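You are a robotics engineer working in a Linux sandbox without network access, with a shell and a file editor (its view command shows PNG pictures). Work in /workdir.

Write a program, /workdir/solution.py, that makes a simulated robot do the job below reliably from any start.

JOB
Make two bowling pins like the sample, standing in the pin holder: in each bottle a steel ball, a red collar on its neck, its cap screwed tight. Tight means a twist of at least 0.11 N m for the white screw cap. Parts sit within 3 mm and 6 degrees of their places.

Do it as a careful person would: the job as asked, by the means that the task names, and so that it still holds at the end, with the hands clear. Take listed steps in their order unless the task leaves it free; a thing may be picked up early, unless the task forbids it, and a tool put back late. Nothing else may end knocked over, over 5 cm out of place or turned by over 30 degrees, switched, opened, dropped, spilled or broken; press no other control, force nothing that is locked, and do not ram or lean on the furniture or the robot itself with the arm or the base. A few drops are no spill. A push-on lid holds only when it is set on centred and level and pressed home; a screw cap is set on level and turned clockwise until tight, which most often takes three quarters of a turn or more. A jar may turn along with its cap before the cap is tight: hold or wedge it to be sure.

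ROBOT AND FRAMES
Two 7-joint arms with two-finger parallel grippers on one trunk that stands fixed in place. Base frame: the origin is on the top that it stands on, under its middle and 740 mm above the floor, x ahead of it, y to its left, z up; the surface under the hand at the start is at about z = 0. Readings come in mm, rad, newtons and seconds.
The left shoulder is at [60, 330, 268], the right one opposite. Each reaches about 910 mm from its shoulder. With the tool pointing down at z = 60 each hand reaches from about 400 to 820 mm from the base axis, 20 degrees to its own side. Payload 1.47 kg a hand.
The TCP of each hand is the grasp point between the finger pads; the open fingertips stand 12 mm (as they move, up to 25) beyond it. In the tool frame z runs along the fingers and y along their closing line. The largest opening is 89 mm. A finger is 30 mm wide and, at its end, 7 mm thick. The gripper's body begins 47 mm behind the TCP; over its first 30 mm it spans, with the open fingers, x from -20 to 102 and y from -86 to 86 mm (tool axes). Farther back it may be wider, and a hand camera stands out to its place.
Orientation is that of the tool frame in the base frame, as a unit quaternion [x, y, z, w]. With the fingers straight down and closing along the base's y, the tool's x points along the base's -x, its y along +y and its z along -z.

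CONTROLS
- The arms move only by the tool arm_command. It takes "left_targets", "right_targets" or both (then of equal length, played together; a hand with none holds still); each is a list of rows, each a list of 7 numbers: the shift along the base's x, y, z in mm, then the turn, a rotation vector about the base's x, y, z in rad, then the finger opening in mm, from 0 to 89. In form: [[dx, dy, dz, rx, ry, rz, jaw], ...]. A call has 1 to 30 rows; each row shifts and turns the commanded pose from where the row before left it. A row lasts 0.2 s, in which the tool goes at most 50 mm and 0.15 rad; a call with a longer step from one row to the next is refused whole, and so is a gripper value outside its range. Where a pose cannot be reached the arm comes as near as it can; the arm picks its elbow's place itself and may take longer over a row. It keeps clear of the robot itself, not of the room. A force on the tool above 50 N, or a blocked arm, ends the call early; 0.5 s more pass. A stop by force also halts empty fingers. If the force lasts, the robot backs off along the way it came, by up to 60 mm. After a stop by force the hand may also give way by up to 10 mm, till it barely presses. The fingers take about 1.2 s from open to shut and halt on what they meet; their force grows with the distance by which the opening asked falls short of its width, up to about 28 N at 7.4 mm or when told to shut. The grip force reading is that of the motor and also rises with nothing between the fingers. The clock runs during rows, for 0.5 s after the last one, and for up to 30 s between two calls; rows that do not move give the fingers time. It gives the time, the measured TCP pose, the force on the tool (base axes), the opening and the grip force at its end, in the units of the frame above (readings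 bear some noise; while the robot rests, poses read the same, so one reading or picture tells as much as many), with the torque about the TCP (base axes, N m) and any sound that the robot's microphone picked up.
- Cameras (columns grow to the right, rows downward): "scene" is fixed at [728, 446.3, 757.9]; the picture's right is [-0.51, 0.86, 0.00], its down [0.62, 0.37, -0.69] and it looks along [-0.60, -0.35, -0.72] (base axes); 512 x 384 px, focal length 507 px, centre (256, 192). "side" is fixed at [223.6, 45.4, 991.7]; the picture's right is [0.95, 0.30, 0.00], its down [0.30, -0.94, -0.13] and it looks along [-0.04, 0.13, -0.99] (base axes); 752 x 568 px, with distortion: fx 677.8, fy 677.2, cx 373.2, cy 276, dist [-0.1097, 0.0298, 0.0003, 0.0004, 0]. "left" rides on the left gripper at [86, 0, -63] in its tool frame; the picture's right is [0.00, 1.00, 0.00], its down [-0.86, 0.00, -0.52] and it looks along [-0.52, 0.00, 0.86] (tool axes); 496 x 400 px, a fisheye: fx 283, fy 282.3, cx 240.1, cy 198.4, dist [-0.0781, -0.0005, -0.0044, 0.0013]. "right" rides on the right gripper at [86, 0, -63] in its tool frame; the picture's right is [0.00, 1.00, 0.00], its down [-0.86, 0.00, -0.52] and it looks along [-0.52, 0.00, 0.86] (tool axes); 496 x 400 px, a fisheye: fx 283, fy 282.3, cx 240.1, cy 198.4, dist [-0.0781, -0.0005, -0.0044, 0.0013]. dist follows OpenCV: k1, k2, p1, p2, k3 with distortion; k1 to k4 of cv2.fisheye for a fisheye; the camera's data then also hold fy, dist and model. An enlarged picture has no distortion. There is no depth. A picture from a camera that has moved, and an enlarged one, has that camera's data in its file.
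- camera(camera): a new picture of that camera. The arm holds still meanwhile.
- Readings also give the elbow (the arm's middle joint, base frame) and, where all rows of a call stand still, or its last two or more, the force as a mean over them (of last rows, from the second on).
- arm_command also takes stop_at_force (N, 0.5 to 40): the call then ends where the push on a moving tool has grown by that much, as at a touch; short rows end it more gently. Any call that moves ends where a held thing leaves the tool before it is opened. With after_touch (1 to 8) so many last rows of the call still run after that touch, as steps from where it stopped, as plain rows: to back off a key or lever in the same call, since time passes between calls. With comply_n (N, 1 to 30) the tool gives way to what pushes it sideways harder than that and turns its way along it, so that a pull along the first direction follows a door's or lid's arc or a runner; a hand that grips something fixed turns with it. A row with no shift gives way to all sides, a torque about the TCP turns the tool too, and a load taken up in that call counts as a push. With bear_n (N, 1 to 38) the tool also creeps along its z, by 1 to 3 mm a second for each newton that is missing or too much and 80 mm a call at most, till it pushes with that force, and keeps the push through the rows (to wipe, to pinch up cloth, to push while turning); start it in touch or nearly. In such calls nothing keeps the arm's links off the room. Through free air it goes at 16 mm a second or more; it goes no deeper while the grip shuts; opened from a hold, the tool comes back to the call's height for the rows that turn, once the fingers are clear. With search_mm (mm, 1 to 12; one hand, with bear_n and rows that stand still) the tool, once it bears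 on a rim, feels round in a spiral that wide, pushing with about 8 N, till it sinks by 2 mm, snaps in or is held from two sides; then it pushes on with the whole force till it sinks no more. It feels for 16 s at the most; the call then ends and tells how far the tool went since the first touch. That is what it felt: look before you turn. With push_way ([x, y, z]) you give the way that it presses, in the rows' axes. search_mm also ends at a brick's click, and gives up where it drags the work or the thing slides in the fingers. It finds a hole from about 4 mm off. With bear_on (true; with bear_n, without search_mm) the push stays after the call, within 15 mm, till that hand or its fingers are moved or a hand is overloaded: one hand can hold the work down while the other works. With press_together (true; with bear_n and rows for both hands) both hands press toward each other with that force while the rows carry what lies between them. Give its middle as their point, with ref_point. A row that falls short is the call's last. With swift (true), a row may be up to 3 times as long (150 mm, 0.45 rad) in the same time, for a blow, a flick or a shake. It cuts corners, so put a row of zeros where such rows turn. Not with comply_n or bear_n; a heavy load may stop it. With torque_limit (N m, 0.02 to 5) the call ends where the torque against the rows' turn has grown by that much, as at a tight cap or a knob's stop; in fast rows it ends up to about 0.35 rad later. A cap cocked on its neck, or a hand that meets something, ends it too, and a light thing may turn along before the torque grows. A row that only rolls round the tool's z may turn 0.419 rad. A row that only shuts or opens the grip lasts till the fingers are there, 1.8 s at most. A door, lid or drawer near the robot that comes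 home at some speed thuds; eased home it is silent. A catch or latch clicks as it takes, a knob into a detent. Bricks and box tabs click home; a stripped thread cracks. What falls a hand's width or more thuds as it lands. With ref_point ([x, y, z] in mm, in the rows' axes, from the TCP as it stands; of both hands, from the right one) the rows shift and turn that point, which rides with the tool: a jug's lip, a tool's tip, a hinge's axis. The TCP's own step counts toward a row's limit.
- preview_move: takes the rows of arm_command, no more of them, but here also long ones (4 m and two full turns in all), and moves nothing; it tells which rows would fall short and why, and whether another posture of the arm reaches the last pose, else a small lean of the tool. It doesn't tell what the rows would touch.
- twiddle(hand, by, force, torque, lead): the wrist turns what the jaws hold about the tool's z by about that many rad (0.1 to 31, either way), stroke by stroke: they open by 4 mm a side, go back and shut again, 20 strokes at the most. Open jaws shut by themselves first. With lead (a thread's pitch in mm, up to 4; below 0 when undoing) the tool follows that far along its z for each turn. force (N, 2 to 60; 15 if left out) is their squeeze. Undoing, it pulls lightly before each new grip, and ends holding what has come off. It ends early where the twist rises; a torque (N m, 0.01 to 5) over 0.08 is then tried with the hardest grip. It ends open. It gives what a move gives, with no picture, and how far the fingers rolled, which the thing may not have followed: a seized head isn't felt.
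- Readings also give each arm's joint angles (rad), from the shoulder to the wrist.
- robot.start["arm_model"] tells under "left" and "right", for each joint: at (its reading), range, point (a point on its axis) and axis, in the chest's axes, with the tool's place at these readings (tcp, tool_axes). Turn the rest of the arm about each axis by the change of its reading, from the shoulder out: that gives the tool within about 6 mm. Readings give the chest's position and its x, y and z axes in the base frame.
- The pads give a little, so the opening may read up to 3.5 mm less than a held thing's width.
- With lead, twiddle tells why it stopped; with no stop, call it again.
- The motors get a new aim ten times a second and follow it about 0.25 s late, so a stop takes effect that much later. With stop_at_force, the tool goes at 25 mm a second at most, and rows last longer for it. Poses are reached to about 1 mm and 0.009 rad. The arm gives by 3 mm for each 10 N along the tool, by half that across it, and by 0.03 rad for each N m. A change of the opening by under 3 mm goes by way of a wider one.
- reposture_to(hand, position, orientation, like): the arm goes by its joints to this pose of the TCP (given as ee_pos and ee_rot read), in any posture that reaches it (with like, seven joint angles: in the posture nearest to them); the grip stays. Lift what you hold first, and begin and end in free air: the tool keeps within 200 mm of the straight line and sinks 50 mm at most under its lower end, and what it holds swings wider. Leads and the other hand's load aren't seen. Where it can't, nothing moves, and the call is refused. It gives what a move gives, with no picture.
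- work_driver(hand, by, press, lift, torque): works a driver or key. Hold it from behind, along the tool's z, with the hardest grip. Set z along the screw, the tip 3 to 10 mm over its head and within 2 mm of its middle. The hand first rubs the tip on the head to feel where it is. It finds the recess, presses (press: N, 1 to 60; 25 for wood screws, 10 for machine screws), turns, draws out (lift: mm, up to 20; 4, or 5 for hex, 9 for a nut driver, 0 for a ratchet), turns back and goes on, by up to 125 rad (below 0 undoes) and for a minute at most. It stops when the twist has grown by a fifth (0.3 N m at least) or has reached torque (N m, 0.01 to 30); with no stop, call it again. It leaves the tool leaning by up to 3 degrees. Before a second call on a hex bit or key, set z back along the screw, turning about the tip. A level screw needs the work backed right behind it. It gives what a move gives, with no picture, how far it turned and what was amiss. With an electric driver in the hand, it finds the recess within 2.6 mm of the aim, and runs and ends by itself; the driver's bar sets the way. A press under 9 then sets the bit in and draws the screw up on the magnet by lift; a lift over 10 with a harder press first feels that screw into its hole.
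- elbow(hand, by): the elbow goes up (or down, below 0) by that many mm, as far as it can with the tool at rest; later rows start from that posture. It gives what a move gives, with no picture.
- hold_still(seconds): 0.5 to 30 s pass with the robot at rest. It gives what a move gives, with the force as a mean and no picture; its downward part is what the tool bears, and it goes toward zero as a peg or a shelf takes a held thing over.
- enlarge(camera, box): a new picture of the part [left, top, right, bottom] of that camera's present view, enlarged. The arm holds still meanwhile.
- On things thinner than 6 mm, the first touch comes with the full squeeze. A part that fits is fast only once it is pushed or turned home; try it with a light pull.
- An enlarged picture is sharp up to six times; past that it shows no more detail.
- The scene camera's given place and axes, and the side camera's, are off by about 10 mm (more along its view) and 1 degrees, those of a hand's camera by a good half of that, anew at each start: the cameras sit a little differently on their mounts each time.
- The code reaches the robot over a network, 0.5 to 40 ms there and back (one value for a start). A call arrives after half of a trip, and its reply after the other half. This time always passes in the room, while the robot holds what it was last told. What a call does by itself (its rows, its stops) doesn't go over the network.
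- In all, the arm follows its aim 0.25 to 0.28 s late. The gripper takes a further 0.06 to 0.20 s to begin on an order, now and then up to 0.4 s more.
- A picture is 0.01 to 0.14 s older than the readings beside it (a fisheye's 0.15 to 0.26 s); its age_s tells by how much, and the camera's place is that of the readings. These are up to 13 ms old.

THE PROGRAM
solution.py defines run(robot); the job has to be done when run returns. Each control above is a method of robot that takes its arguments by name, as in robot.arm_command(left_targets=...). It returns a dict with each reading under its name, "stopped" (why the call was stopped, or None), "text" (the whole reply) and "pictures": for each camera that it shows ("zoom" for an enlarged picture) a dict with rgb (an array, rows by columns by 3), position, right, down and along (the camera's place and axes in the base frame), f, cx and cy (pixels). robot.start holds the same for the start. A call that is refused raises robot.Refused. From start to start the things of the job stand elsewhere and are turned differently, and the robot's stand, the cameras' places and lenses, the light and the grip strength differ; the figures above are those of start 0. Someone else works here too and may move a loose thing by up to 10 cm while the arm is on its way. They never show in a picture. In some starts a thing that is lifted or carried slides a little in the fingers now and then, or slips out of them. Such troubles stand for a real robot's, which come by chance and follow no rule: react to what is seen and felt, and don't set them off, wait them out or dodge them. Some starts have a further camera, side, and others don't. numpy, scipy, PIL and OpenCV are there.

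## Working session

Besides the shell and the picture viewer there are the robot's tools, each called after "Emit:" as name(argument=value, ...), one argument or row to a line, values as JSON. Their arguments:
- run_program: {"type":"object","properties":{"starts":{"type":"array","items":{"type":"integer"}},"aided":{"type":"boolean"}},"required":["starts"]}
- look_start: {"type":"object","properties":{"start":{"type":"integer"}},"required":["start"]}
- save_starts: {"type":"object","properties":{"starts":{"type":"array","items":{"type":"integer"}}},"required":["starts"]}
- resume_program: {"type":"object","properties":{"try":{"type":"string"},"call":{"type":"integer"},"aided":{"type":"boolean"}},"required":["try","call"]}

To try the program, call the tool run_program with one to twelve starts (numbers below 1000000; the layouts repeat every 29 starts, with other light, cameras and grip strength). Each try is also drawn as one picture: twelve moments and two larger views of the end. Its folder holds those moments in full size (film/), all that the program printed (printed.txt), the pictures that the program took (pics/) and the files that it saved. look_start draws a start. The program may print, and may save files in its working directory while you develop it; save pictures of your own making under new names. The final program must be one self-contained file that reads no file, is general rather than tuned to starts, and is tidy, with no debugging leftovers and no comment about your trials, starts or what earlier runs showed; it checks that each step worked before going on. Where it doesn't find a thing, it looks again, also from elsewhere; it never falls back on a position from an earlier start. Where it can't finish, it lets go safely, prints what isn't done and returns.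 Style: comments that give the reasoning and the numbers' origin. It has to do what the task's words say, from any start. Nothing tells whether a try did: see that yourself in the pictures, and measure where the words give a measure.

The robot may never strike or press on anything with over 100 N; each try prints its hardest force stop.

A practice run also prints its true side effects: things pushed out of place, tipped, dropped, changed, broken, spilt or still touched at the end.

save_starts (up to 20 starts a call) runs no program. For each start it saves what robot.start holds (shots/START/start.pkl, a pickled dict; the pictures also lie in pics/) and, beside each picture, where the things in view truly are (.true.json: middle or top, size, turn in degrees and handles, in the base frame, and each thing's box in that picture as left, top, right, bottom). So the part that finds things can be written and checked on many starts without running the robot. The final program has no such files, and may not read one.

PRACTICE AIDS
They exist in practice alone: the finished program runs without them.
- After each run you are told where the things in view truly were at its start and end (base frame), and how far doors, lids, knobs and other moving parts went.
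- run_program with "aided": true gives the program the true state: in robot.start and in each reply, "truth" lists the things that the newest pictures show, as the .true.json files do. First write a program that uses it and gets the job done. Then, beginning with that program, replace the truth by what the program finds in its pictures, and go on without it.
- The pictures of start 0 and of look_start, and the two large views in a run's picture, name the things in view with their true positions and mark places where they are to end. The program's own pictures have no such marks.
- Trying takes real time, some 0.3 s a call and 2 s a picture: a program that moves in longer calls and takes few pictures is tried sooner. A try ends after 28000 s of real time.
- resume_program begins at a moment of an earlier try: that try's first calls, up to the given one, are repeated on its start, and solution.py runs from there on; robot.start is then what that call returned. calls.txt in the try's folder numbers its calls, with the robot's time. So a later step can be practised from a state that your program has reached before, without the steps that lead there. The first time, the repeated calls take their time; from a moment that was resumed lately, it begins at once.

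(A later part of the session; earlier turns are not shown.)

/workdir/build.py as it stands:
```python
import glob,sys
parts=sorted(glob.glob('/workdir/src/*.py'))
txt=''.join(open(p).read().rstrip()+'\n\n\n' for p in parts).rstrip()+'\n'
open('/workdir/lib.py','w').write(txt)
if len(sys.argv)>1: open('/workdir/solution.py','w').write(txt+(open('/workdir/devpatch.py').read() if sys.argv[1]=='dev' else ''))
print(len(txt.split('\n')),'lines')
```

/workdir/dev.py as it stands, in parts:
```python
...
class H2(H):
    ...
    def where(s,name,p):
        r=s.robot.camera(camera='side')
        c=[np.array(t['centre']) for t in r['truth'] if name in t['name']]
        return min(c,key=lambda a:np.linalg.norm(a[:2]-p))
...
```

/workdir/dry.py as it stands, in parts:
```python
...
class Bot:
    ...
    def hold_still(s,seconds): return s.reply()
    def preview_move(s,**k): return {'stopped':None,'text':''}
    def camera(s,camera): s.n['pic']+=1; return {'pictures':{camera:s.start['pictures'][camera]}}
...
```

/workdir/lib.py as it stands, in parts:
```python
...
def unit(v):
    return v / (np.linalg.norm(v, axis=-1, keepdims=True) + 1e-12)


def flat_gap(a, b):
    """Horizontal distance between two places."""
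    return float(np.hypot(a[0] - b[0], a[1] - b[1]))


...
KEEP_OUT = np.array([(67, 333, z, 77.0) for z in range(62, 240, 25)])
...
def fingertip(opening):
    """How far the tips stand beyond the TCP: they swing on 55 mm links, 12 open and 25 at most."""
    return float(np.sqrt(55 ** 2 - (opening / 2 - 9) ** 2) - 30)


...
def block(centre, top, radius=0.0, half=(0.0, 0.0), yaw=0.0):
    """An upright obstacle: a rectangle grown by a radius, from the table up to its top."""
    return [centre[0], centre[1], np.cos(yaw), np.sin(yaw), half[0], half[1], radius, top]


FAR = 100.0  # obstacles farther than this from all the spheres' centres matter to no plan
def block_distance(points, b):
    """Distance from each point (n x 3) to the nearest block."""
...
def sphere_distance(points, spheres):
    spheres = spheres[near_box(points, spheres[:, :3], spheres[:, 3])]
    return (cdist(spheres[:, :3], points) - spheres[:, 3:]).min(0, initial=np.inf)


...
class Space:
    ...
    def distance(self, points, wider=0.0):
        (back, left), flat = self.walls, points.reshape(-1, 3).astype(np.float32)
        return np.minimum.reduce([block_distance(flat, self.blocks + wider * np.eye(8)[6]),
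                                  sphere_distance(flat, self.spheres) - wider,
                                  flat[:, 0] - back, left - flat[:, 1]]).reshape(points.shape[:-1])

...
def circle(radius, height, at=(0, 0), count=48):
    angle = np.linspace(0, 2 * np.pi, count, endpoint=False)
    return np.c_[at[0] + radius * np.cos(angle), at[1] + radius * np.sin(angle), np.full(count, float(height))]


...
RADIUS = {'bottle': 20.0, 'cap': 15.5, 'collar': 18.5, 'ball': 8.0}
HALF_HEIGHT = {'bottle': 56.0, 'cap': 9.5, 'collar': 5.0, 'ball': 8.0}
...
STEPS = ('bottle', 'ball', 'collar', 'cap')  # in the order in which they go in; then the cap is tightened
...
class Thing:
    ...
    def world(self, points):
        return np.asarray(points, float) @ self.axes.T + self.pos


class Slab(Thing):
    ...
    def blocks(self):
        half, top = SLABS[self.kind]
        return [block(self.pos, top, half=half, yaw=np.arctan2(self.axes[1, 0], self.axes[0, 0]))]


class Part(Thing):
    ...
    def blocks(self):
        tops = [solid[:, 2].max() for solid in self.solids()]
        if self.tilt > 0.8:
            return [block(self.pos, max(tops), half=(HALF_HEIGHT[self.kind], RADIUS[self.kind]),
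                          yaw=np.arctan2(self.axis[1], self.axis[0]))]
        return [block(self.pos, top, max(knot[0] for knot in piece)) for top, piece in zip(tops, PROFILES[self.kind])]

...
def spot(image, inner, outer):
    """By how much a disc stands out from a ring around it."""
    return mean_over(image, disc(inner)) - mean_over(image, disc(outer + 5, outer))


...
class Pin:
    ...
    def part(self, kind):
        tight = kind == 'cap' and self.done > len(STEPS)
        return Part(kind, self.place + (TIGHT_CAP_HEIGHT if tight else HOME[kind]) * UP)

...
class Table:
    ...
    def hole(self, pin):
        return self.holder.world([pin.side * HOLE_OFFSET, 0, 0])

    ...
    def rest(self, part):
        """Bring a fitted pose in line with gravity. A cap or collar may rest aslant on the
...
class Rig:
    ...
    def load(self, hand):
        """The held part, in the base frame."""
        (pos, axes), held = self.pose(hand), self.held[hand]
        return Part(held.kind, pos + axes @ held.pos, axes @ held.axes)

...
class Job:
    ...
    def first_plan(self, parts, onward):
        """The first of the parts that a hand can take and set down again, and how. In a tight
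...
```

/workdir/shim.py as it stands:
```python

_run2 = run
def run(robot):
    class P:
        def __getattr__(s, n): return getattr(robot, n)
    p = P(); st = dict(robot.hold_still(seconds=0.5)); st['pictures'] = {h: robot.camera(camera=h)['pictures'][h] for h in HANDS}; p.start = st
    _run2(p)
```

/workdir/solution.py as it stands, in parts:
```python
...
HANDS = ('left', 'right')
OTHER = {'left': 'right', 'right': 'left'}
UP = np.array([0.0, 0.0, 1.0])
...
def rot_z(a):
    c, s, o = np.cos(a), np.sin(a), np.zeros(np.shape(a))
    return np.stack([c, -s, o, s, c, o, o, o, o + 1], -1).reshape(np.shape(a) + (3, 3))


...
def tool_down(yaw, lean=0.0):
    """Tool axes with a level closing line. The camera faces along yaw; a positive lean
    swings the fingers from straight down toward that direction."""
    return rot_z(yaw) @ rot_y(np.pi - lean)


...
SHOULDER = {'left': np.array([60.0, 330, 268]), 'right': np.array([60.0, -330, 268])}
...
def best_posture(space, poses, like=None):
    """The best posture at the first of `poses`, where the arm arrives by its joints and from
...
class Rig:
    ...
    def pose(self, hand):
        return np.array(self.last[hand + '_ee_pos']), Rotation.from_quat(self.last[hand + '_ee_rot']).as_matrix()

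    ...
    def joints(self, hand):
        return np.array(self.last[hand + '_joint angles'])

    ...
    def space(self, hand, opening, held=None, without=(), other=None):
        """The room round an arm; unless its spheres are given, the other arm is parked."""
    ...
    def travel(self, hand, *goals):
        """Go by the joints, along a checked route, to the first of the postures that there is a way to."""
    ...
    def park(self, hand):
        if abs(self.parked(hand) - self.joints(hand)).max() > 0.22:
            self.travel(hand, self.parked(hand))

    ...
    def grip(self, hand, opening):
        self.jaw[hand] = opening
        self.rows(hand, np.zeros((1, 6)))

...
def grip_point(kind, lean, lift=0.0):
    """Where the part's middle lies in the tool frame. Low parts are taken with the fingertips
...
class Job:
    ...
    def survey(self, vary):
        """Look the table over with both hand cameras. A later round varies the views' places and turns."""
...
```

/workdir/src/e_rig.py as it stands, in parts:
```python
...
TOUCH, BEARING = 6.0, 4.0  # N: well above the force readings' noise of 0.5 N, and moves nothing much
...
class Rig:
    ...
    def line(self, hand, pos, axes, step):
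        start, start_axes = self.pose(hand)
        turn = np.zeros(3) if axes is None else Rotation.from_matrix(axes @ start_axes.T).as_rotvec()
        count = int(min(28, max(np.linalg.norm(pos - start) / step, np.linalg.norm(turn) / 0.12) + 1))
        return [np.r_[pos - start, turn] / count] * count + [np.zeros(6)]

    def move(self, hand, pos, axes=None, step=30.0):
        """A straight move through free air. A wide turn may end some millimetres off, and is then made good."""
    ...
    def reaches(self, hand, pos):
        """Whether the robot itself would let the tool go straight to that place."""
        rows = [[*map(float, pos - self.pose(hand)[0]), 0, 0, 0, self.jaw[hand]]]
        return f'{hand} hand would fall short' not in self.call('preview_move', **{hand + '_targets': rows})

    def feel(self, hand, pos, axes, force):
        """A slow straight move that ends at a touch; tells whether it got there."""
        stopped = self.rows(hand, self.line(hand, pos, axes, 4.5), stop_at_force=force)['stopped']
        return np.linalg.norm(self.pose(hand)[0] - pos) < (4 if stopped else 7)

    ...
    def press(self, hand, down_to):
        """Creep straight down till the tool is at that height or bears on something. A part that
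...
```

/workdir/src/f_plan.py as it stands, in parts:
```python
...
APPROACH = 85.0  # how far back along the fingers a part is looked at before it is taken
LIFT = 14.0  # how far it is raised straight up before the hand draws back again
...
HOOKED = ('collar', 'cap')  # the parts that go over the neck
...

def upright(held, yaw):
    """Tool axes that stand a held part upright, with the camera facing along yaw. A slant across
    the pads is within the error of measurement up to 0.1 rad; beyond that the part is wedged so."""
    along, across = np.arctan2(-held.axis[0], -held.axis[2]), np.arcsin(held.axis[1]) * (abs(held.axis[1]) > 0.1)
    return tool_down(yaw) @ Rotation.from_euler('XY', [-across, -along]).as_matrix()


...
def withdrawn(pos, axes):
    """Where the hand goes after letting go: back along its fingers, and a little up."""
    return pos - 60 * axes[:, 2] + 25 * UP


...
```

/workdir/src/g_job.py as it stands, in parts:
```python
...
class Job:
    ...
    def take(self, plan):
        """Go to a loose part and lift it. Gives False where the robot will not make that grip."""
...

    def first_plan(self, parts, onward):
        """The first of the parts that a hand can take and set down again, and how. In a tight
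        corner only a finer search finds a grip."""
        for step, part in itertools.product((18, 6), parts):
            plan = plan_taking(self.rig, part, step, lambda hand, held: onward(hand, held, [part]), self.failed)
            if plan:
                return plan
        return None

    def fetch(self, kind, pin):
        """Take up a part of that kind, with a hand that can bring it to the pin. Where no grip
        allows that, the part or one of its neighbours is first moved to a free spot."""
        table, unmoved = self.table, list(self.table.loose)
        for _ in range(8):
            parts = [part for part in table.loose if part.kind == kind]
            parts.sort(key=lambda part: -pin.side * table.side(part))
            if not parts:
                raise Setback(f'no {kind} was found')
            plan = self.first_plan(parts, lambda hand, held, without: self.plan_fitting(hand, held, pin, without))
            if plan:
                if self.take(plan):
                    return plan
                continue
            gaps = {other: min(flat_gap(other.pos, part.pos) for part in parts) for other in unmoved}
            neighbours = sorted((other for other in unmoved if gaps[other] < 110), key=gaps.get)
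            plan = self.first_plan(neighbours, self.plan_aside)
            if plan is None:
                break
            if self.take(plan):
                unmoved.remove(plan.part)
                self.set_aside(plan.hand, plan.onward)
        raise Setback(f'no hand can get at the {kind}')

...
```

View /workdir/runs/078_start116018/film.png

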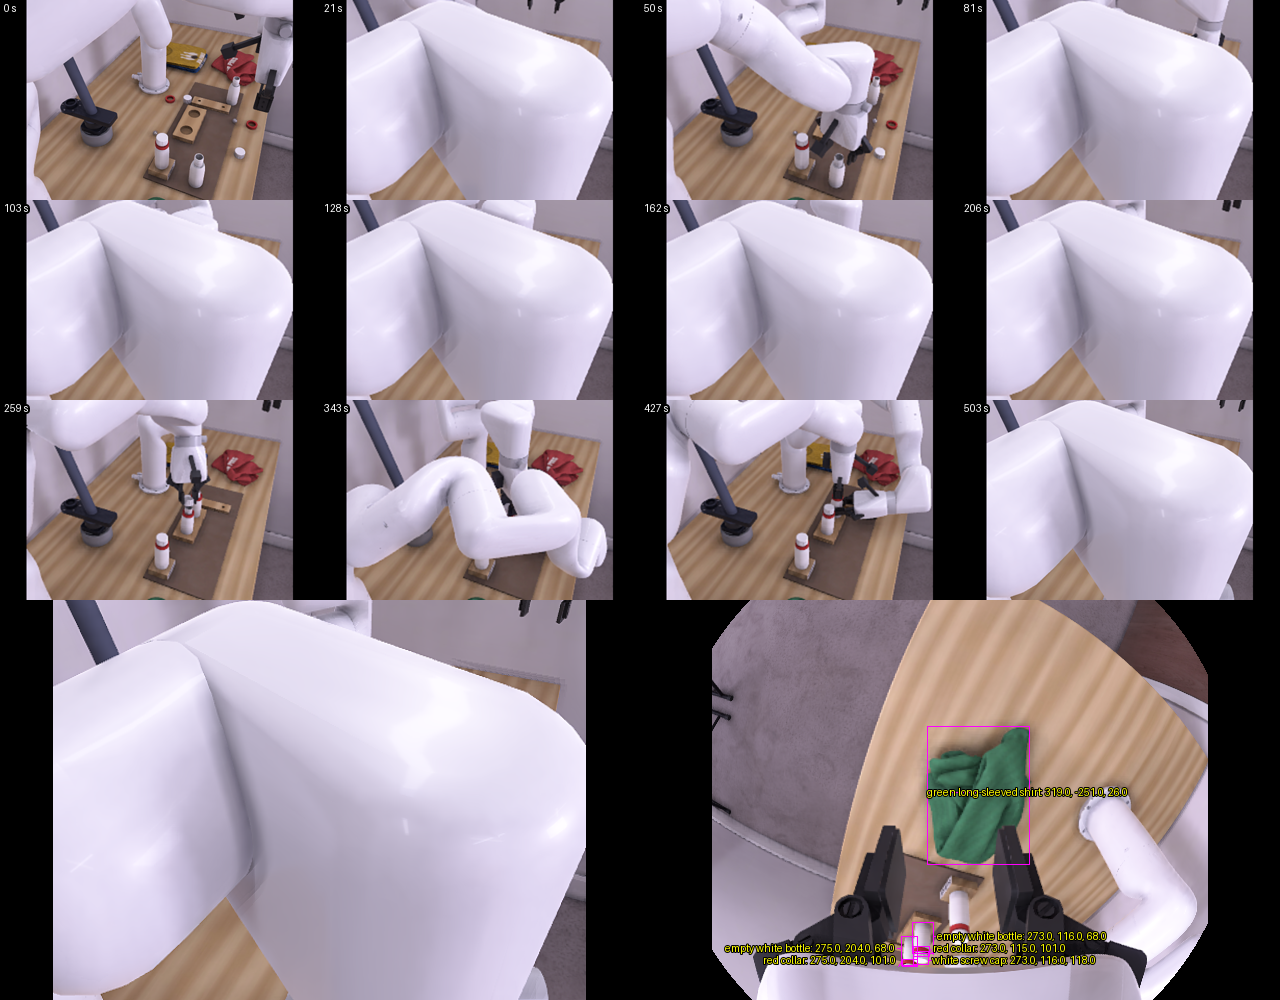

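```bash
cd /workdir && ls runs/078_start116018 runs/078_start116018/film; ls -d runs/077*; python3 - <<'EOF'
import pickle
Q=pickle.load(open('/workdir/runs/077_start87021/readings.pkl','rb'))
for q in Q[::-1]:
    if q['truth'] and any('holder' in t['name'] for t in q['truth']):
        for t in q['truth']: print(t)
        break
EOF
```

```text
runs/078_start116018:
calls.txt
film
film.png
pics
printed.txt
solution.py

runs/078_start116018/film:
00_0s.png
01_21s.png
02_50s.png
03_81s.png
04_103s.png
05_128s.png
06_162s.png
07_206s.png
08_259s.png
09_343s.png
10_427s.png
11_503s.png
runs/077_start87010
runs/077_start87011
runs/077_start87012
runs/077_start87015
runs/077_start87018
runs/077_start87021
runs/077_start87022
runs/077_start87023
runs/077_start87024
runs/077_start87025
runs/077_start87026
runs/077_start87027
{'name': 'empty white bottle', 'centre': [270.0, 117.0, 68.0], 'size': [40.0, 38.0, 112.0], 'yaw': -151.0, 'tilt': 0, 'foot_top_z': [12.0, 124.0]}
{'name': 'steel ball', 'centre': [270.0, 117.0, 24.0], 'size': [16.0, 16.0, 16.0], 'yaw': 180.0, 'tilt': 21, 'foot_top_z': [12.0, 35.0]}
{'name': 'red collar', 'centre': [117.0, 275.0, 5.0], 'size': [37.0, 35.0, 10.0], 'yaw': 0.0, 'tilt': 0, 'foot_top_z': [0.0, 10.0]}
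{'name': 'empty white bottle', 'centre': [270.0, 204.0, 68.0], 'size': [40.0, 38.0, 112.0], 'yaw': -91.0, 'tilt': 0, 'foot_top_z': [12.0, 124.0]}
{'name': 'steel ball', 'centre': [270.0, 204.0, 24.0], 'size': [16.0, 16.0, 16.0], 'yaw': -12.0, 'tilt': 28, 'foot_top_z': [11.0, 36.0]}
{'name': 'red collar', 'centre': [270.0, 118.0, 101.0], 'size': [37.0, 35.0, 10.0], 'yaw': 180.0, 'tilt': 0, 'foot_top_z': [96.0, 106.0]}
{'name': 'white screw cap', 'centre': [435.0, 150.0, 10.0], 'size': [31.0, 31.0, 19.0], 'yaw': -154.0, 'tilt': 0, 'foot_top_z': [0.0, 19.0]}
{'name': 'white screw cap', 'centre': [370.0, 386.0, 16.0], 'size': [31.0, 31.0, 19.0], 'yaw': -154.0, 'tilt': 0, 'foot_top_z': [6.0, 25.0]}
{'name': 'pin holder', 'centre': [270.0, 160.0, 15.0], 'size': [160.0, 70.0, 18.0], 'yaw': 90.0, 'tilt': 0, 'foot_top_z': [6.0, 24.0]}
{'name': 'pin work board', 'centre': [310.0, 160.0, 73.0], 'size': [500.0, 200.0, 145.0], 'yaw': 90.0, 'tilt': 0, 'foot_top_z': [0.0, 145.0]}
{'name': 'green long-sleeved shirt', 'centre': [319.0, -251.0, 26.0], 'corners': [[228.0, -228.0, 20.0], [295.0, -400.0, 1.0], [412.0, -294.0, 19.0], [323.0, -152.0, 37.0]], 'top_z': 79.0}
```

```bash
cd /workdir && cat > t91.py <<'EOF'
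import pickle,glob,re,sys,numpy as np,collections
S=collections.defaultdict(list); F=[]
for d in sorted(glob.glob('runs/'+sys.argv[1])):
    try: Q=pickle.load(open(d+'/readings.pkl','rb'))
    except: continue
    ev=[]
    for l in open(d+'/log.txt'):
        m=re.match(r'\s*\d+\s+\d+ #(\d+) (advance|fit_in|hook|hold|screw|is_home|survey|take)\b(.*)',l)
        if m:
            p=re.search(r'pin-?\d:(\d)',m[3]); ev.append((int(m[1]),m[2]+(p[1] if p else '')))
    last=None; first=None
    for q in Q:
        h=[t for t in q['truth'] or [] if 'holder' in t['name']]
        if not h: continue
        c=np.array(h[0]['centre'][:2]); a=np.radians(h[0]['yaw']); c=np.array([c+s*43*np.array([np.cos(a),np.sin(a)]) for s in(-1,1)])
        if last is not None:
            e=[n for k,n in ev if k<q['n']][-1]; dd=np.linalg.norm(c-last,axis=1).max()
            if 0<dd<20: S[e].append(dd)
        else: first=c
        last=c
    F.append(round(np.linalg.norm(last-first,axis=1).max(),1))
for k,v in S.items(): print(k,len(v),round(sum(v),1),round(max(v),1))
print(sorted(map(float,F)))
EOF
python3 t91.py '07[567]_*'
```

```text
hold4 21 24.4 2.0
screw4 65 68.3 1.8
hook3 33 53.3 3.5
fit_in0 4 4.0 1.0
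fit_in1 1 1.0 1.0
[0.0, 0.0, 0.0, 0.8, 1.0, 1.0, 1.0, 1.0, 1.3, 1.3, 1.3, 1.3, 1.3, 1.4, 1.8, 2.0, 2.0, 2.0, 2.1, 2.2, 2.2, 2.2, 2.2, 2.7, 2.7, 2.7, 2.8, 2.8, 2.8, 2.9, 3.2, 3.9, 4.4, 4.4, 4.5, 43.0]
```

```bash
cd /workdir && grep -H "Setback" runs/0[4-7]*/printed.txt | sed 's/runs.//; s/.printed.txt//' | awk -F: '{k=$3; gsub(/left|right/,"X",k); n[k]++; if(!(k SUBSEP $1 in s)){s[k,$1]=1; r[k]=r[k]" "$1}} END{for(k in n) print n[k],k,"::",substr(r[k],length(r[k])>330?length(r[k])-330:1)}' | sed 's/_start/:/g' | sort -rn; ls -d runs/0[4-7]*/ | wc -l;  ls -d runs/0[4-7]*/ | sed 's/.*start//' | sort -u | wc -l
```

```text
18  there is no room to put the ball down ::  041:122 041:128
16  the X hand did not get hold of the collar ::  041:126 046:151 047:160 048:178 053:234 067:273 067:289 067:2910 068:62904 076:58021 077:87010 077:87021 078:116011
16  no bottle was found ::  046:153 055:2911 068:439862 071:591931 071:755634 075:29021 075:29028
15  the X hand did not get hold of the cap ::  040:108 041:132 047:164 047:167 048:160 048:174 049:185 050:198 051:215 053:232 053:242 071:27563 071:798563 075:29008 076:58000
11  the bottle is no longer where it was seen ::  046:153 055:2910 055:2911 056:2911 068:439862 071:591931 071:755634 075:29028
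6  the work board and the holder were not found ::  041:133
6  the collar slipped out of the X hand ::  041:129 041:144 048:182 050:196 050:202 068:289
6  no free way for the X arm ::  041:144 046:153
5  no hand can get at the collar ::  041:131 077:87021
5  no collar was found ::  047:160 076:58021
5  no ball was found ::  055:2910 066:2911
3  the holder is no longer where it was seen ::  072:591931 074:755634 075:29021
3  the X hand cannot bring the collar to its place ::  046:144
3  no cap was found ::  051:207
2  the fingers met something on their way to the collar ::  047:166 077:87021
2  the fingers met something on their way to the bottle ::  040:95 068:439862
2  the bottle would not go into its place ::  046:153 048:179
2  the bottle slipped out of the X hand ::  067:2910 075:29028
2  the ball would not go into its place ::  041:122 041:128
2  the ball slipped out of the X hand ::  055:2911 056:2911
2  no hand can get at the bottle ::  071:591931
1  the cap would not go into its place ::  051:207
1  the ball is no longer where it was seen ::  047:165
1  the X hand cannot bring the cap to its place ::  046:144
1  ::  072:591931
228
198
```

```bash
cd /workdir && cat > exp_foot.py <<'EOF'


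def run(robot):
    import re
    class P:
        def __getattr__(s, n): return getattr(robot, n)
    p = P(); st = dict(robot.hold_still(seconds=0.5)); st['pictures'] = {h: robot.camera(camera=h)['pictures'][h] for h in HANDS}; p.start = st
    job = Job(p); job.survey(0); rig = job.rig
    for hand, az in (('right', -44), ('right', 0), ('left', 0)):
        rig.park(OTHER[hand]); rig.grip(hand, 47)
        out = rot_z(np.radians(az))[:, 0]
        for lean, offs in ((30, (-50, -25, 0, 25, 50)), (20, (-25, 0, 25)), (37, (0,)), (-45, (120, 180, 240))):
            res = []
            for off in offs:
                axes = tool_down(np.radians(az + 180 + off), np.radians(lean))
                R0 = 140
                mid = SHOULDER['left'] * [1, 1, 0] + R0 * out + 5 * UP
                pos = mid - axes @ grip_point('collar', np.radians(lean), 1.0)
                sp = rig.space(hand, 47)
                f = best_posture(sp, [(pos + 110 * UP, axes), (pos + 16 * UP, axes)], rig.joints(hand))
                if not f: res.append('%d: -' % off); continue
                try:
                    rig.travel(hand, f[1][0])
                except Setback as e:
                    res.append('%d: x' % off); continue
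                rows = [[*map(float, pos - rig.pose(hand)[0] - 15 * out), 0, 0, 0, 47]] + [[*map(float, -2.5 * out), 0, 0, 0, 47]] * 29
                t = robot.preview_move(**{hand + '_targets': rows})['text']
                m = re.search(r'rows? (\d+)', t)
                res.append('%d: %s %s' % (off, R0 - 15 - 2.5 * (int(m[1]) - 2) if m else 'all', (re.search(r'would meet ([a-z\' ]*)', t) or [0, ''])[1][:14]))
            print(hand, az, lean, ' | '.join(res), flush=True)
    print(t[:600])
EOF
python3 build.py x && cat exp_foot.py >> solution.py; sed -n 168,171p runs/077_start87021/calls.txt | cut -c1-100
```

```text
1907 lines
168 283.4 s reposture_to
169 285.5 s reposture_to
170 287.1 s reposture_to
171 287.4 s camera
```

Emit:
resume_program(
  try="077_start87021",
  call=169,
)

```text
start 87021: the program ran to its end; ended at 385 s after 72 calls; force stops 0; side effects: none; picture: runs/079_start87021/film.png
truly, at the start (base frame, mm): empty white bottle middle [486.0, 23.0, 19.0], turned 93.0 degrees; steel ball middle [179.0, 169.0, 8.0], turned -160.0 degrees; red collar middle [169.0, 301.0, 5.0], turned 8.0 degrees; empty white bottle middle [369.0, 187.0, 62.0], turned -90.0 degrees; steel ball middle [319.0, 408.0, 14.0], turned 31.0 degrees; red collar middle [201.0, 389.0, 9.0], turned 72.0 degrees; white screw cap middle [435.0, 150.0, 10.0], turned -154.0 degrees; white screw cap middle [370.0, 386.0, 16.0], turned -154.0 degrees; pin work board middle [310.0, 160.0, 73.0], turned 90.0 degrees; red t-shirt middle [348.0, 580.0, 22.0]; pin holder middle [270.0, 160.0, 15.0], turned 90.0 degrees; green long-sleeved shirt middle [319.0, -251.0, 26.0]; folded t-shirt middle [89.0, 550.0, 31.0], turned 91.0 degrees; folded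 t-shirt middle [90.0, 558.0, 10.0], turned 89.0 degrees
truly, at the end (base frame, mm): empty white bottle middle [270.0, 117.0, 68.0], turned -151.0 degrees; steel ball middle [270.0, 117.0, 24.0], turned 179.0 degrees; red collar middle [117.0, 275.0, 5.0], turned 0.0 degrees; empty white bottle middle [270.0, 204.0, 68.0], turned -91.0 degrees; steel ball middle [270.0, 204.0, 24.0], turned -12.0 degrees; red collar middle [201.0, 389.0, 9.0], turned 72.0 degrees; white screw cap middle [435.0, 150.0, 10.0], turned -154.0 degrees; white screw cap middle [370.0, 386.0, 16.0], turned -154.0 degrees; pin holder middle [270.0, 160.0, 15.0], turned 90.0 degrees; pin work board middle [310.0, 160.0, 73.0], turned 90.0 degrees; folded t-shirt middle [89.0, 550.0, 31.0], turned 91.0 degrees; folded t-shirt middle [90.0, 558.0, 10.0], turned 89.0 degrees; red t-shirt middle [348.0, 580.0, 22.0]; green long-sleeved shirt middle [319.0, -251.0, 26.0]
right -44 30 -50: 105.0 the robot's bo | -25: 92.5 the robot's bo | 0: - | 25: - | 50: 110.0 the robot's bo
right -44 20 -25: 95.0 the robot's bo | 0: 92.5 the robot's bo | 25: -
right -44 37 0: -
right -44 -45 120: 105.0 the robot's bo | 180: - | 240: -
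right 0 30 -50: - | -25: 102.5 the robot's bo | 0: - | 25: - | 50: -
right 0 20 -25: 102.5 the robot's bo | 0: 95.0 the robot's bo | 25: -
right 0 37 0: -
right 0 -45 120: - | 180: - | 240: -
left 0 30 -50: - | -25: 102.5 the robot's bo | 0: 92.5 the robot's bo | 25: 102.5 the robot's bo | 50: 112.5 the robot's bo
left 0 20 -25: 102.5 the robot's bo | 0: 95.0 the robot's bo | 25: 105.0 the robot's bo
left 0 37 0: 90.0 the robot's bo
left 0 -45 120: - | 180: 90.0 the robot's bo | 240: 112.5 the robot's bo
left hand would fall short: row 7, 8, 9, 10, 11, 12, 13, 14, 15, 16, 17, 18, 19, 20, 21, 22, 23, 24, 25, 26, 27, 28, 29, 30 (row 7: the arm would meet the robot's body; short by 5.0 mm and 0.0 rad; no clear posture reaches the last pose from here)
```

```bash
cd /workdir && cat > t92.py <<'EOF'
# what did "someone" do, in aided runs
import pickle,glob,numpy as np
seen=set()
for d in sorted(glob.glob('runs/0[3-7]*')):
    s=d.split('start')[1]
    if s in seen: continue
    try: Q=pickle.load(open(d+'/readings.pkl','rb'))
    except: continue
    P=open(d+'/printed.txt').read()
    if 'did not get hold' not in P and 'no longer' not in P: continue
    known={}
    for q in Q:
        for t in q['truth'] or []:
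            k=t['name'].split()[-1]
            if k in('collar','cap','holder','ball','bottle'):
                c=np.array(t['centre']); L=known.setdefault(k,[])
                if c[2]>20 and k!='bottle' or c[2]>63: continue
                if not any(np.linalg.norm(c-x)<12 for x in L):
                    if q['n']>30 and L: print(s,k,q['n'],c,'yaw',t['yaw'],'tilt',t['tilt'],'from',min(L,key=lambda x:np.linalg.norm(c-x)),round(min(np.linalg.norm(c-x) for x in L))); seen.add(s)
                    L.append(c)
EOF
python3 t92.py
```

```text
12 collar 181 [319. 127.  17.] yaw -126.0 tilt 1 from [113. 407.   5.] 348
12 collar 222 [ 33. 465.  18.] yaw -146.0 tilt 0 from [ 31. 464.   5.] 13
3 collar 111 [200. 307.  11.] yaw 91.0 tilt 0 from [265. 310.  11.] 65
1 collar 130 [453.  99.  18.] yaw -51.0 tilt 0 from [453.  99.   5.] 13
1 collar 151 [340. 116.  11.] yaw -139.0 tilt 0 from [359. 171.  11.] 58
11 ball 97 [ 97. 319.   8.] yaw 121.0 tilt 177 from [152. 372.   8.] 76
11 ball 98 [ 62. 286.   8.] yaw 122.0 tilt 163 from [ 97. 319.   8.] 48
2 bottle 48 [479. 143.  33.] yaw 87.0 tilt 90 from [479. 144.  19.] 14
2 bottle 237 [242. 137.  51.] yaw -110.0 tilt 65 from [454.  65.  56.] 224
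4 collar 148 [120. 234.  18.] yaw 141.0 tilt 0 from [120. 233.   5.] 13
6 bottle 86 [251.  53.  50.] yaw 161.0 tilt 68 from [335.  38.  62.] 86
9 ball 102 [127.  30.  20.] yaw -29.0 tilt 7 from [126.  29.   8.] 12
9 cap 200 [218.  38.  16.] yaw 149.0 tilt 0 from [283.  43.  16.] 65
9 cap 201 [190.  36.  16.] yaw 149.0 tilt 0 from [218.  38.  16.] 28
79 bottle 32 [487.  23.  33.] yaw 92.0 tilt 90 from [486.  23.  19.] 14
79 collar 136 [169. 301.  18.] yaw 8.0 tilt 0 from [169. 301.   5.] 13
79 cap 209 [323. 363.  16.] yaw -166.0 tilt 0 from [370. 386.  16.] 52
79 cap 210 [302. 353.  16.] yaw -169.0 tilt 0 from [323. 363.  16.] 23
86 ball 79 [114. 194.  20.] yaw -89.0 tilt 7 from [113. 192.   8.] 12
86 collar 253 [319. 130.  12.] yaw -85.0 tilt 0 from [314. 332.  11.] 202
86 cap 288 [ 58. 510.  10.] yaw 139.0 tilt 0 from [ 74. 452.  10.] 60
86 cap 289 [ 50. 540.  10.] yaw 140.0 tilt 0 from [ 58. 510.  10.] 31
108 bottle 32 [485.  22.  32.] yaw 92.0 tilt 90 from [486.  23.  19.] 13
108 collar 126 [169. 301.  19.] yaw 7.0 tilt 0 from [169. 301.   5.] 14
108 cap 204 [319. 365.  16.] yaw -157.0 tilt 0 from [370. 386.  16.] 55
126 collar 118 [148. 228.   5.] yaw -175.0 tilt 0 from [139. 135.   5.] 93
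126 collar 156 [148. 227.  18.] yaw -176.0 tilt 0 from [148. 228.   5.] 13
126 collar 184 [466. 295.  18.] yaw -170.0 tilt 0 from [466. 296.   5.] 13
132 cap 168 [326.  11.  16.] yaw -35.0 tilt 0 from [303.  68.  16.] 61
151 collar 133 [25. 91.  5.] yaw 5.0 tilt 0 from [87. 60.  5.] 69
151 collar 170 [25. 90. 18.] yaw 4.0 tilt 0 from [25. 91.  5.] 13
153 bottle 55 [471.  97.  32.] yaw 96.0 tilt 90 from [471.  98.  19.] 13
153 bottle 116 [372. 129.  62.] yaw -54.0 tilt 1 from [471.  97.  32.] 108
160 collar 127 [-37. 239.   5.] yaw 53.0 tilt 0 from [ 30. 232.   5.] 67
164 ball 78 [132.  45.  20.] yaw 49.0 tilt 0 from [132.  44.   8.] 12
164 collar 128 [111. 235.  18.] yaw -30.0 tilt 0 from [110. 234.   5.] 13
164 cap 178 [281. 205.  16.] yaw -92.0 tilt 0 from [286. 270.  16.] 65
165 bottle 55 [428.  43.  33.] yaw -77.0 tilt 90 from [428.  40.  19.] 14
165 collar 160 [ 56. 135.  18.] yaw 160.0 tilt 0 from [ 57. 134.   5.] 13
167 collar 158 [270. 535.  18.] yaw -127.0 tilt 0 from [270. 535.   5.] 13
167 cap 181 [473. 203.  10.] yaw -58.0 tilt 0 from [464. 150.  10.] 54
174 cap 178 [376.   1.  16.] yaw -147.0 tilt 0 from [348. -55.  16.] 63
178 collar 134 [121. 233.  18.] yaw 142.0 tilt 0 from [120. 233.   5.] 13
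178 collar 157 [351. 347.  11.] yaw 16.0 tilt 0 from [390. 385.  11.] 54
185 collar 162 [385. 411.  18.] yaw 20.0 tilt 0 from [386. 412.   5.] 13
185 cap 186 [427. 125.  10.] yaw -39.0 tilt 0 from [372.  56.  13.] 88
215 collar 169 [ 31. 465.  18.] yaw -146.0 tilt 0 from [ 31. 464.   5.] 13
215 cap 218 [402. 337.  10.] yaw -2.0 tilt 0 from [379. 388.  10.] 56
2911 bottle 114 [194. 343.  43.] yaw -167.0 tilt 90 from [297. 453.  62.] 152
273 collar 152 [ 95. 493.   5.] yaw -145.0 tilt 0 from [ 31. 464.   5.] 70
273 collar 153 [109. 499.   5.] yaw -147.0 tilt 0 from [ 95. 493.   5.] 15
273 collar 188 [109. 500.  18.] yaw -146.0 tilt 0 from [109. 499.   5.] 13
289 collar 127 [328. 383.  11.] yaw 35.0 tilt 0 from [314. 332.  11.] 53
2910 bottle 36 [328.  55.  62.] yaw 106.0 tilt 0 from [363. 123.  62.] 76
2910 collar 161 [138. 135.  18.] yaw -176.0 tilt 0 from [139. 135.   5.] 13
2910 collar 183 [445. 254.   5.] yaw -169.0 tilt 0 from [466. 296.   5.] 47
2910 collar 220 [440. 243.   5.] yaw -169.0 tilt 0 from [445. 254.   5.] 12
2910 collar 221 [441. 243.  19.] yaw -169.0 tilt 0 from [440. 243.   5.] 14
439862 bottle 118 [250. 238.  51.] yaw -141.0 tilt 66 from [341. 136.  62.] 137
439862 collar 235 [111. 235.  20.] yaw -31.0 tilt 0 from [110. 234.   5.] 15
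439862 bottle 283 [244. 217.  49.] yaw -106.0 tilt 117 from [250. 238.  51.] 22
439862 ball 283 [306. 183.  18.] yaw 126.0 tilt 82 from [381.  73.   8.] 134
439862 ball 284 [ 798.  -74. -730.] yaw 129.0 tilt 78 from [381.  73.   8.] 860
439862 ball 285 [1000. -180. -732.] yaw -7.0 tilt 110 from [ 798.  -74. -730.] 228
62904 collar 130 [186. 303.  11.] yaw 93.0 tilt 0 from [265. 310.  11.] 79
27563 collar 146 [300. 492.  18.] yaw 9.0 tilt 0 from [300. 492.   5.] 13
27563 cap 170 [329.  71.  16.] yaw 65.0 tilt 0 from [307. -15.  16.] 89
591931 collar 158 [ 31. 463.  20.] yaw -145.0 tilt 0 from [ 31. 464.   5.] 15
591931 bottle 289 [297. 253.  62.] yaw -166.0 tilt 1 from [ 84. 216.  56.] 216
591931 ball 289 [298. 253.  18.] yaw -75.0 tilt 42 from [225. 475.  14.] 234
591931 bottle 330 [184. 340.  63.] yaw -171.0 tilt 44 from [297. 253.  62.] 143
591931 bottle 361 [185. 326.  43.] yaw 136.0 tilt 90 from [184. 340.  63.] 24
755634 bottle 89 [236. 123.  52.] yaw 66.0 tilt 64 from [363. 123.  62.] 127
755634 collar 222 [467. 296.  19.] yaw -169.0 tilt 0 from [466. 296.   5.] 14
798563 collar 120 [109. 234.  17.] yaw -30.0 tilt 0 from [110. 234.   5.] 12
798563 cap 167 [283. 199.  16.] yaw -89.0 tilt 0 from [286. 270.  16.] 71
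29008 bottle 55 [471.  97.  33.] yaw 97.0 tilt 90 from [471.  98.  19.] 14
29008 collar 134 [447. 134.  18.] yaw 108.0 tilt 0 from [447. 133.   5.] 13
29008 cap 179 [159. 248.  10.] yaw -119.0 tilt 0 from [132. 191.  10.] 63
29021 bottle 32 [487.  25.  33.] yaw 94.0 tilt 90 from [486.  23.  19.] 14
29021 holder 35 [243. 167.  15.] yaw 70.0 tilt 0 from [270. 160.  15.] 28
29021 bottle 39 [370. 100.  62.] yaw 90.0 tilt 180 from [369. 187.  62.] 87
29021 collar 232 [169. 301.  18.] yaw 8.0 tilt 0 from [169. 301.   5.] 13
29021 bottle 276 [390.  24.  25.] yaw 16.0 tilt 90 from [370. 100.  62.] 87
29028 bottle 56 [1084.  378. -721.] yaw -72.0 tilt 90 from [380. 169.  56.] 1069
58000 cap 175 [378.  10.  16.] yaw -152.0 tilt 0 from [348. -55.  16.] 72
58021 bottle 33 [486.  22.  33.] yaw 93.0 tilt 90 from [486.  23.  19.] 14
58021 collar 127 [105. 364.   5.] yaw 3.0 tilt 0 from [169. 301.   5.] 90
87010 collar 123 [160. 180.   5.] yaw -176.0 tilt 0 from [139. 135.   5.] 50
87010 collar 160 [160. 182.  18.] yaw -175.0 tilt 0 from [160. 180.   5.] 13
87010 collar 186 [468. 295.  20.] yaw -170.0 tilt 0 from [466. 296.   5.] 15
87021 bottle 33 [487.  22.  32.] yaw 92.0 tilt 90 from [486.  23.  19.] 13
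87021 collar 161 [117. 275.   5.] yaw 0.0 tilt 0 from [169. 301.   5.] 58
```

```bash
cd /workdir && python3 build.py && cat > t93.py <<'EOF'
# Monte Carlo: a collar or cap moved by 50..100 mm; is there a grip?
from fake import *
import lib
rng=np.random.default_rng(int(sys.argv[1])); n=bad=0
for s in map(int,sys.argv[3:]):
    t,rig=world(s)
    job=Job(rig.robot); job.table=t; job.rig=rig; t.known=True
    allp=list(t.loose)
    for K in('collar','cap'):
        for pin in t.pins: pin.place=t.hole(pin); pin.done=STEPS.index(K)
        for p0 in [p for p in allp if p.kind==K]:
            for i in range(int(sys.argv[2])):
                t.loose=[p for p in allp if p.kind=='cap' and K=='collar']
                for _ in range(50):
                    pos=p0.pos+rot_z(rng.uniform(0,6.28))[:,0]*rng.uniform(50,100); pos[2]=1
                    if block_distance(pos[None],np.array(t.blocks([t.slabs[0]])+[block((0,0),55,42),block((60,330),55,36)]))[0]>RADIUS[K]+5 and sphere_distance(pos[None],t.domes)[0]>RADIUS[K]+5: break
                n+=1
                if pos[0]>330 and sphere_distance(pos[None],t.domes)[0]>70 and block_distance(pos[None],np.array(t.blocks([t.slabs[0]])))[0]>60: continue
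                p=Part(K,pos); t.rest(p); t.loose.append(p)
                pl=job.first_plan([p],lambda *a:(0,))
                if pl is None and hasattr(lib,'plan_drawing') and plan_drawing(rig,p): print('  drawn',s,K,p.pos.round(),'foot %.0f'%flat_gap(pos,(60,330))); continue
                if pl is None:
                    bad+=1; print(s,K,p.pos.round(),'foot %.0f post %.0f cloth %.0f blocks %.0f'%(flat_gap(pos,(60,330)),flat_gap(pos,(0,0)),sphere_distance(pos[None],t.domes)[0],block_distance(pos[None],np.array(t.blocks([t.slabs[0],p])))[0]),flush=True)
print(bad,'of',n)
EOF
export OMP_NUM_THREADS=1 OPENBLAS_NUM_THREADS=1; time (python3 t93.py 0 6 $(seq 0 2 28) > /tmp/a.txt & python3 t93.py 1 6 $(seq 1 2 28) > /tmp/b.txt; wait); cat /tmp/a.txt /tmp/b.txt
```

```text
1907 lines
0 cap [242.   5.  16.] foot 373 post 242 cloth inf blocks 21
2 cap [252.   6.  16.] foot 377 post 252 cloth inf blocks 22
4 collar [117. 295.   5.] foot 67 post 317 cloth inf blocks inf
12 collar [ 65. 393.   5.] foot 63 post 398 cloth inf blocks 120
12 collar [ 42. 398.   5.] foot 71 post 400 cloth inf blocks inf
12 collar [150. 332.   9.] foot 91 post 364 cloth inf blocks 35
12 collar [158. 332.  11.] foot 98 post 368 cloth inf blocks 27
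16 collar [144. 285.   5.] foot 95 post 319 cloth inf blocks 91
16 collar [122. 364.   5.] foot 70 post 384 cloth inf blocks inf
16 collar [145. 331.   5.] foot 85 post 361 cloth inf blocks 95
24 collar [137. 326.   5.] foot 77 post 353 cloth 97 blocks 88
24 cap [ 66. 247.  10.] foot 83 post 256 cloth inf blocks inf
24 cap [ 88. 275.  10.] foot 62 post 289 cloth inf blocks inf
26 collar [142. 273.   5.] foot 100 post 308 cloth inf blocks 98
28 cap [116. 398.  10.] foot 88 post 415 cloth inf blocks 70
28 cap [ 36. 414.  10.] foot 87 post 415 cloth inf blocks inf
28 cap [ 81. 396.  10.] foot 69 post 404 cloth inf blocks 104
28 cap [ 45. 388.  10.] foot 60 post 391 cloth inf blocks inf
18 of 360
5 collar [ 88. 256.   5.] foot 79 post 271 cloth inf blocks inf
13 cap [146.   8.  10.] foot 333 post 146 cloth inf blocks 25
19 collar [ 24. 272.   5.] foot 68 post 273 cloth inf blocks inf
21 collar [136. 340.   5.] foot 76 post 366 cloth inf blocks inf
25 collar [149. 321.   9.] foot 89 post 354 cloth inf blocks 78
25 collar [ 65. 267.   5.] foot 64 post 274 cloth inf blocks inf
25 collar [ 37. 269.   5.] foot 65 post 272 cloth inf blocks inf
27 cap [142. 343.  10.] foot 83 post 372 cloth inf blocks 93
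27 cap [ 19. 398.  10.] foot 80 post 399 cloth inf blocks inf
9 of 336
real	1m35.097s
user	2m47.724s
sys	0m3.893s
```

```bash
cd /workdir && cat > /tmp/e.py <<'EOF'
import sys; sys.path.insert(0,'/workdir'); from ed import *
sub('f_plan.py','''def upright(held, yaw):''','''def plan_drawing(rig, part):
    """Where the open fingers have no room round a flat part, as by an arm's foot, the shut ones can
    still reach its top if they lie over on their side, and draw it toward more room. Gives the hand,
    its posture to come from, the tool's pose on the part and the shift; or None."""
    blocks, shifts = np.array(rig.table.blocks([part])), circle(50, 0, count=16)
    blocks = blocks[blocks[:, 7] > part.pos[2] - HALF_HEIGHT[part.kind] + 3]
    free = np.min([block_distance(part.pos * [1, 1, 0] + share * shifts, blocks) for share in (0.5, 1)], 0)
    over = part.pos + shifts + 50 * UP
    room = np.minimum(rig.space('right', 0, without=[part]).distance(over), sphere_distance(over, KEEP_OUT))
    shift, found = shifts[np.argmax(np.where(free > RADIUS[part.kind], room + np.minimum(free, FAR) / 4, -FAR))], []
    for hand, yaw, roll in itertools.product(HANDS, np.radians(np.arange(0, 360, 15)), (-0.8, 0.8)):
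        axes = tool_down(yaw) @ Rotation.from_euler('X', roll).as_matrix()
        # The tips bear on the near half of a collar's ring; a cap would tip if pressed off its middle.
        top = part.world(HALF_HEIGHT[part.kind] * UP) - 8 * (part.kind == 'collar') * unit(axes[:, 2] * [1, 1, 0])
        pos = top - axes @ [0, -7 * np.sign(axes[2, 1]), fingertip(0)]
        way = [pos + LIFT * UP - APPROACH * axes[:, 2], pos + LIFT * UP, pos, pos + shift, withdrawn(pos + shift, axes)]
        best = best_posture(rig.space(hand, 0, without=[part]), [(at, axes) for at in way], rig.joints(hand))
        found += [(best[0] + 3 * axes[:, 2] @ unit(shift), hand, best[1][0], (pos, axes), shift)] if best else []
    return min(found, key=lambda way: way[0])[1:] if found else None


def upright(held, yaw):''')
sub('g_job.py','''    def first_plan(self, parts, onward):''','''    def draw_out(self, part):
        """Slide a flat part out of a corner with the shut fingers; tells whether they could get at it."""
        rig, plan = self.rig, part.kind in HOOKED and plan_drawing(self.rig, part)
        if plan:
            hand, posture, (pos, axes), shift = plan
            rig.park(OTHER[hand])
            rig.grip(hand, 0)
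            rig.travel(hand, posture)
            rig.feel(hand, pos + LIFT * UP, axes, TOUCH)
            rig.press(hand, pos[2] - 3)
            rig.rows(hand, [np.r_[shift, 0, 0, 0] / 20] * 20, bear_n=BEARING, push_way=[0, 0, -1])
            rig.move(hand, withdrawn(*rig.pose(hand)), step=12)
            part.pos += shift
        return bool(plan)

    def first_plan(self, parts, onward):''')
sub('g_job.py','''            if plan is None:
                break
            if self.take(plan):
                unmoved''','''            if plan is None and not any(self.draw_out(part) for part in parts):
                break
            if plan and self.take(plan):
                unmoved''')
sub('g_job.py','''allows that, the part or one of its neighbours is first moved to a free spot."""''','''allows that, the part or one of its neighbours is first moved to a free spot, or else it is drawn out."""''')
sub('e_rig.py','''        rows = [[*map(float, pos - self.pose(hand)[0]), 0, 0, 0, self.jaw[hand]]]''','''        rows = [[*map(float, step), float(self.jaw[hand])] for step in self.line(hand, pos, None, 6)]''')
EOF
python3 /tmp/e.py; python3 build.py dev; grep -n "def reaches" -A4 src/e_rig.py
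cat > t94.py <<'EOF'
from fake import *
for l in open('/workdir/stuck.txt'):
    m=re.match(r'(\d+) (\w+) \[\s*(\S+)\s+(\S+)',l)
    if not m: continue
    t,rig=world(int(m[1])); K=m[2]; job=Job(rig.robot); job.table=t; job.rig=rig; t.known=True
    for pin in t.pins: pin.place=t.hole(pin); pin.done=STEPS.index(K)
    t.loose=[p for p in t.loose if p.kind=='cap' and K=='collar']
    p=Part(K,[float(m[3]),float(m[4]),1]); t.rest(p); t.loose.append(p); out=[]
    for i in range(3):
        t0=time.time(); d=plan_drawing(rig,p)
        if not d: out.append('NONE'); break
        p.pos+=d[3]; t.rest(p); out.append('%s %s %.1fs'%(d[0],d[3][:2].round(),time.time()-t0))
        if job.first_plan([p],lambda *a:(0,)): out.append('ok'); break
    print(l[:42].strip(),'->',*out)
EOF
cat /tmp/a.txt /tmp/b.txt > stuck.txt; python3 t94.py
```

```text
1943 lines
133:    def reaches(self, hand, pos):
134-        """Whether the robot itself would let the tool go straight to that place."""
135-        rows = [[*map(float, step), float(self.jaw[hand])] for step in self.line(hand, pos, None, 6)]
136-        return f'{hand} hand would fall short' not in self.call('preview_move', **{hand + '_targets': rows})
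137-
0 cap [242.   5.  16.] foot 373 post 242 c -> right [-35.  35.] 0.4s ok
2 cap [252.   6.  16.] foot 377 post 252 c -> right [-35.  35.] 0.5s ok
4 collar [117. 295.   5.] foot 67 post 317 -> NONE
12 collar [ 65. 393.   5.] foot 63 post 39 -> NONE
12 collar [ 42. 398.   5.] foot 71 post 40 -> NONE
12 collar [150. 332.   9.] foot 91 post 36 -> NONE
12 collar [158. 332.  11.] foot 98 post 36 -> NONE
16 collar [144. 285.   5.] foot 95 post 31 -> left [ 19. -46.] 0.3s ok
16 collar [122. 364.   5.] foot 70 post 38 -> NONE
16 collar [145. 331.   5.] foot 85 post 36 -> NONE
24 collar [137. 326.   5.] foot 77 post 35 -> NONE
24 cap [ 66. 247.  10.] foot 83 post 256 c -> right [ -0. -50.] 0.2s ok
24 cap [ 88. 275.  10.] foot 62 post 289 c -> NONE
26 collar [142. 273.   5.] foot 100 post 3 -> left [ -0. -50.] 0.3s ok
28 cap [116. 398.  10.] foot 88 post 415 c -> left [19. 46.] 0.2s ok
28 cap [ 36. 414.  10.] foot 87 post 415 c -> left [-19.  46.] 0.2s ok
28 cap [ 81. 396.  10.] foot 69 post 404 c -> NONE
28 cap [ 45. 388.  10.] foot 60 post 391 c -> NONE
5 collar [ 88. 256.   5.] foot 79 post 271 -> right [ 19. -46.] 0.3s ok
13 cap [146.   8.  10.] foot 333 post 146 -> NONE
19 collar [ 24. 272.   5.] foot 68 post 27 -> NONE
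21 collar [136. 340.   5.] foot 76 post 36 -> NONE
25 collar [149. 321.   9.] foot 89 post 35 -> left [46. 19.] 0.4s ok
25 collar [ 65. 267.   5.] foot 64 post 27 -> NONE
25 collar [ 37. 269.   5.] foot 65 post 27 -> NONE
27 cap [142. 343.  10.] foot 83 post 372 c -> NONE
27 cap [ 19. 398.  10.] foot 80 post 399 c -> NONE
```

```bash
cd /workdir && python3 build.py dev && cat shim.py >> solution.py && cat >> solution.py <<'EOF'

_MAX = 75
EOF
```

```text
1943 lines
```

Emit:
resume_program(
  try="077_start87021",
  call=169,
  aided=true,
)

```text
start 87021: the program ran to its end; ended at 419 s after 78 calls; force stops 0; side effects: pin collar1 is still touched; picture: runs/080_start87021/film.png
truly, at the start (base frame, mm): empty white bottle middle [486.0, 23.0, 19.0], turned 93.0 degrees; steel ball middle [179.0, 169.0, 8.0], turned -160.0 degrees; red collar middle [169.0, 301.0, 5.0], turned 8.0 degrees; empty white bottle middle [369.0, 187.0, 62.0], turned -90.0 degrees; steel ball middle [319.0, 408.0, 14.0], turned 31.0 degrees; red collar middle [201.0, 389.0, 9.0], turned 72.0 degrees; white screw cap middle [435.0, 150.0, 10.0], turned -154.0 degrees; white screw cap middle [370.0, 386.0, 16.0], turned -154.0 degrees; pin work board middle [310.0, 160.0, 73.0], turned 90.0 degrees; red t-shirt middle [348.0, 580.0, 22.0]; pin holder middle [270.0, 160.0, 15.0], turned 90.0 degrees; green long-sleeved shirt middle [319.0, -251.0, 26.0]; folded t-shirt middle [89.0, 550.0, 31.0], turned 91.0 degrees; folded t-shirt middle [90.0, 558.0, 10.0], turned 89.0 degrees
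truly, at the end (base frame, mm): empty white bottle middle [270.0, 117.0, 68.0], turned -151.0 degrees; red collar middle [135.0, 230.0, 18.0], turned 0.0 degrees; empty white bottle middle [270.0, 204.0, 68.0], turned -91.0 degrees; red collar middle [270.0, 118.0, 101.0], turned 150.0 degrees; white screw cap middle [435.0, 150.0, 10.0], turned -154.0 degrees; white screw cap middle [370.0, 386.0, 16.0], turned -154.0 degrees; pin holder middle [270.0, 160.0, 15.0], turned 90.0 degrees; pin work board middle [310.0, 160.0, 73.0], turned 90.0 degrees; red t-shirt middle [348.0, 580.0, 22.0]; folded t-shirt middle [89.0, 550.0, 31.0], turned 91.0 degrees; folded t-shirt middle [90.0, 558.0, 10.0], turned 89.0 degrees
stopped by hand
```

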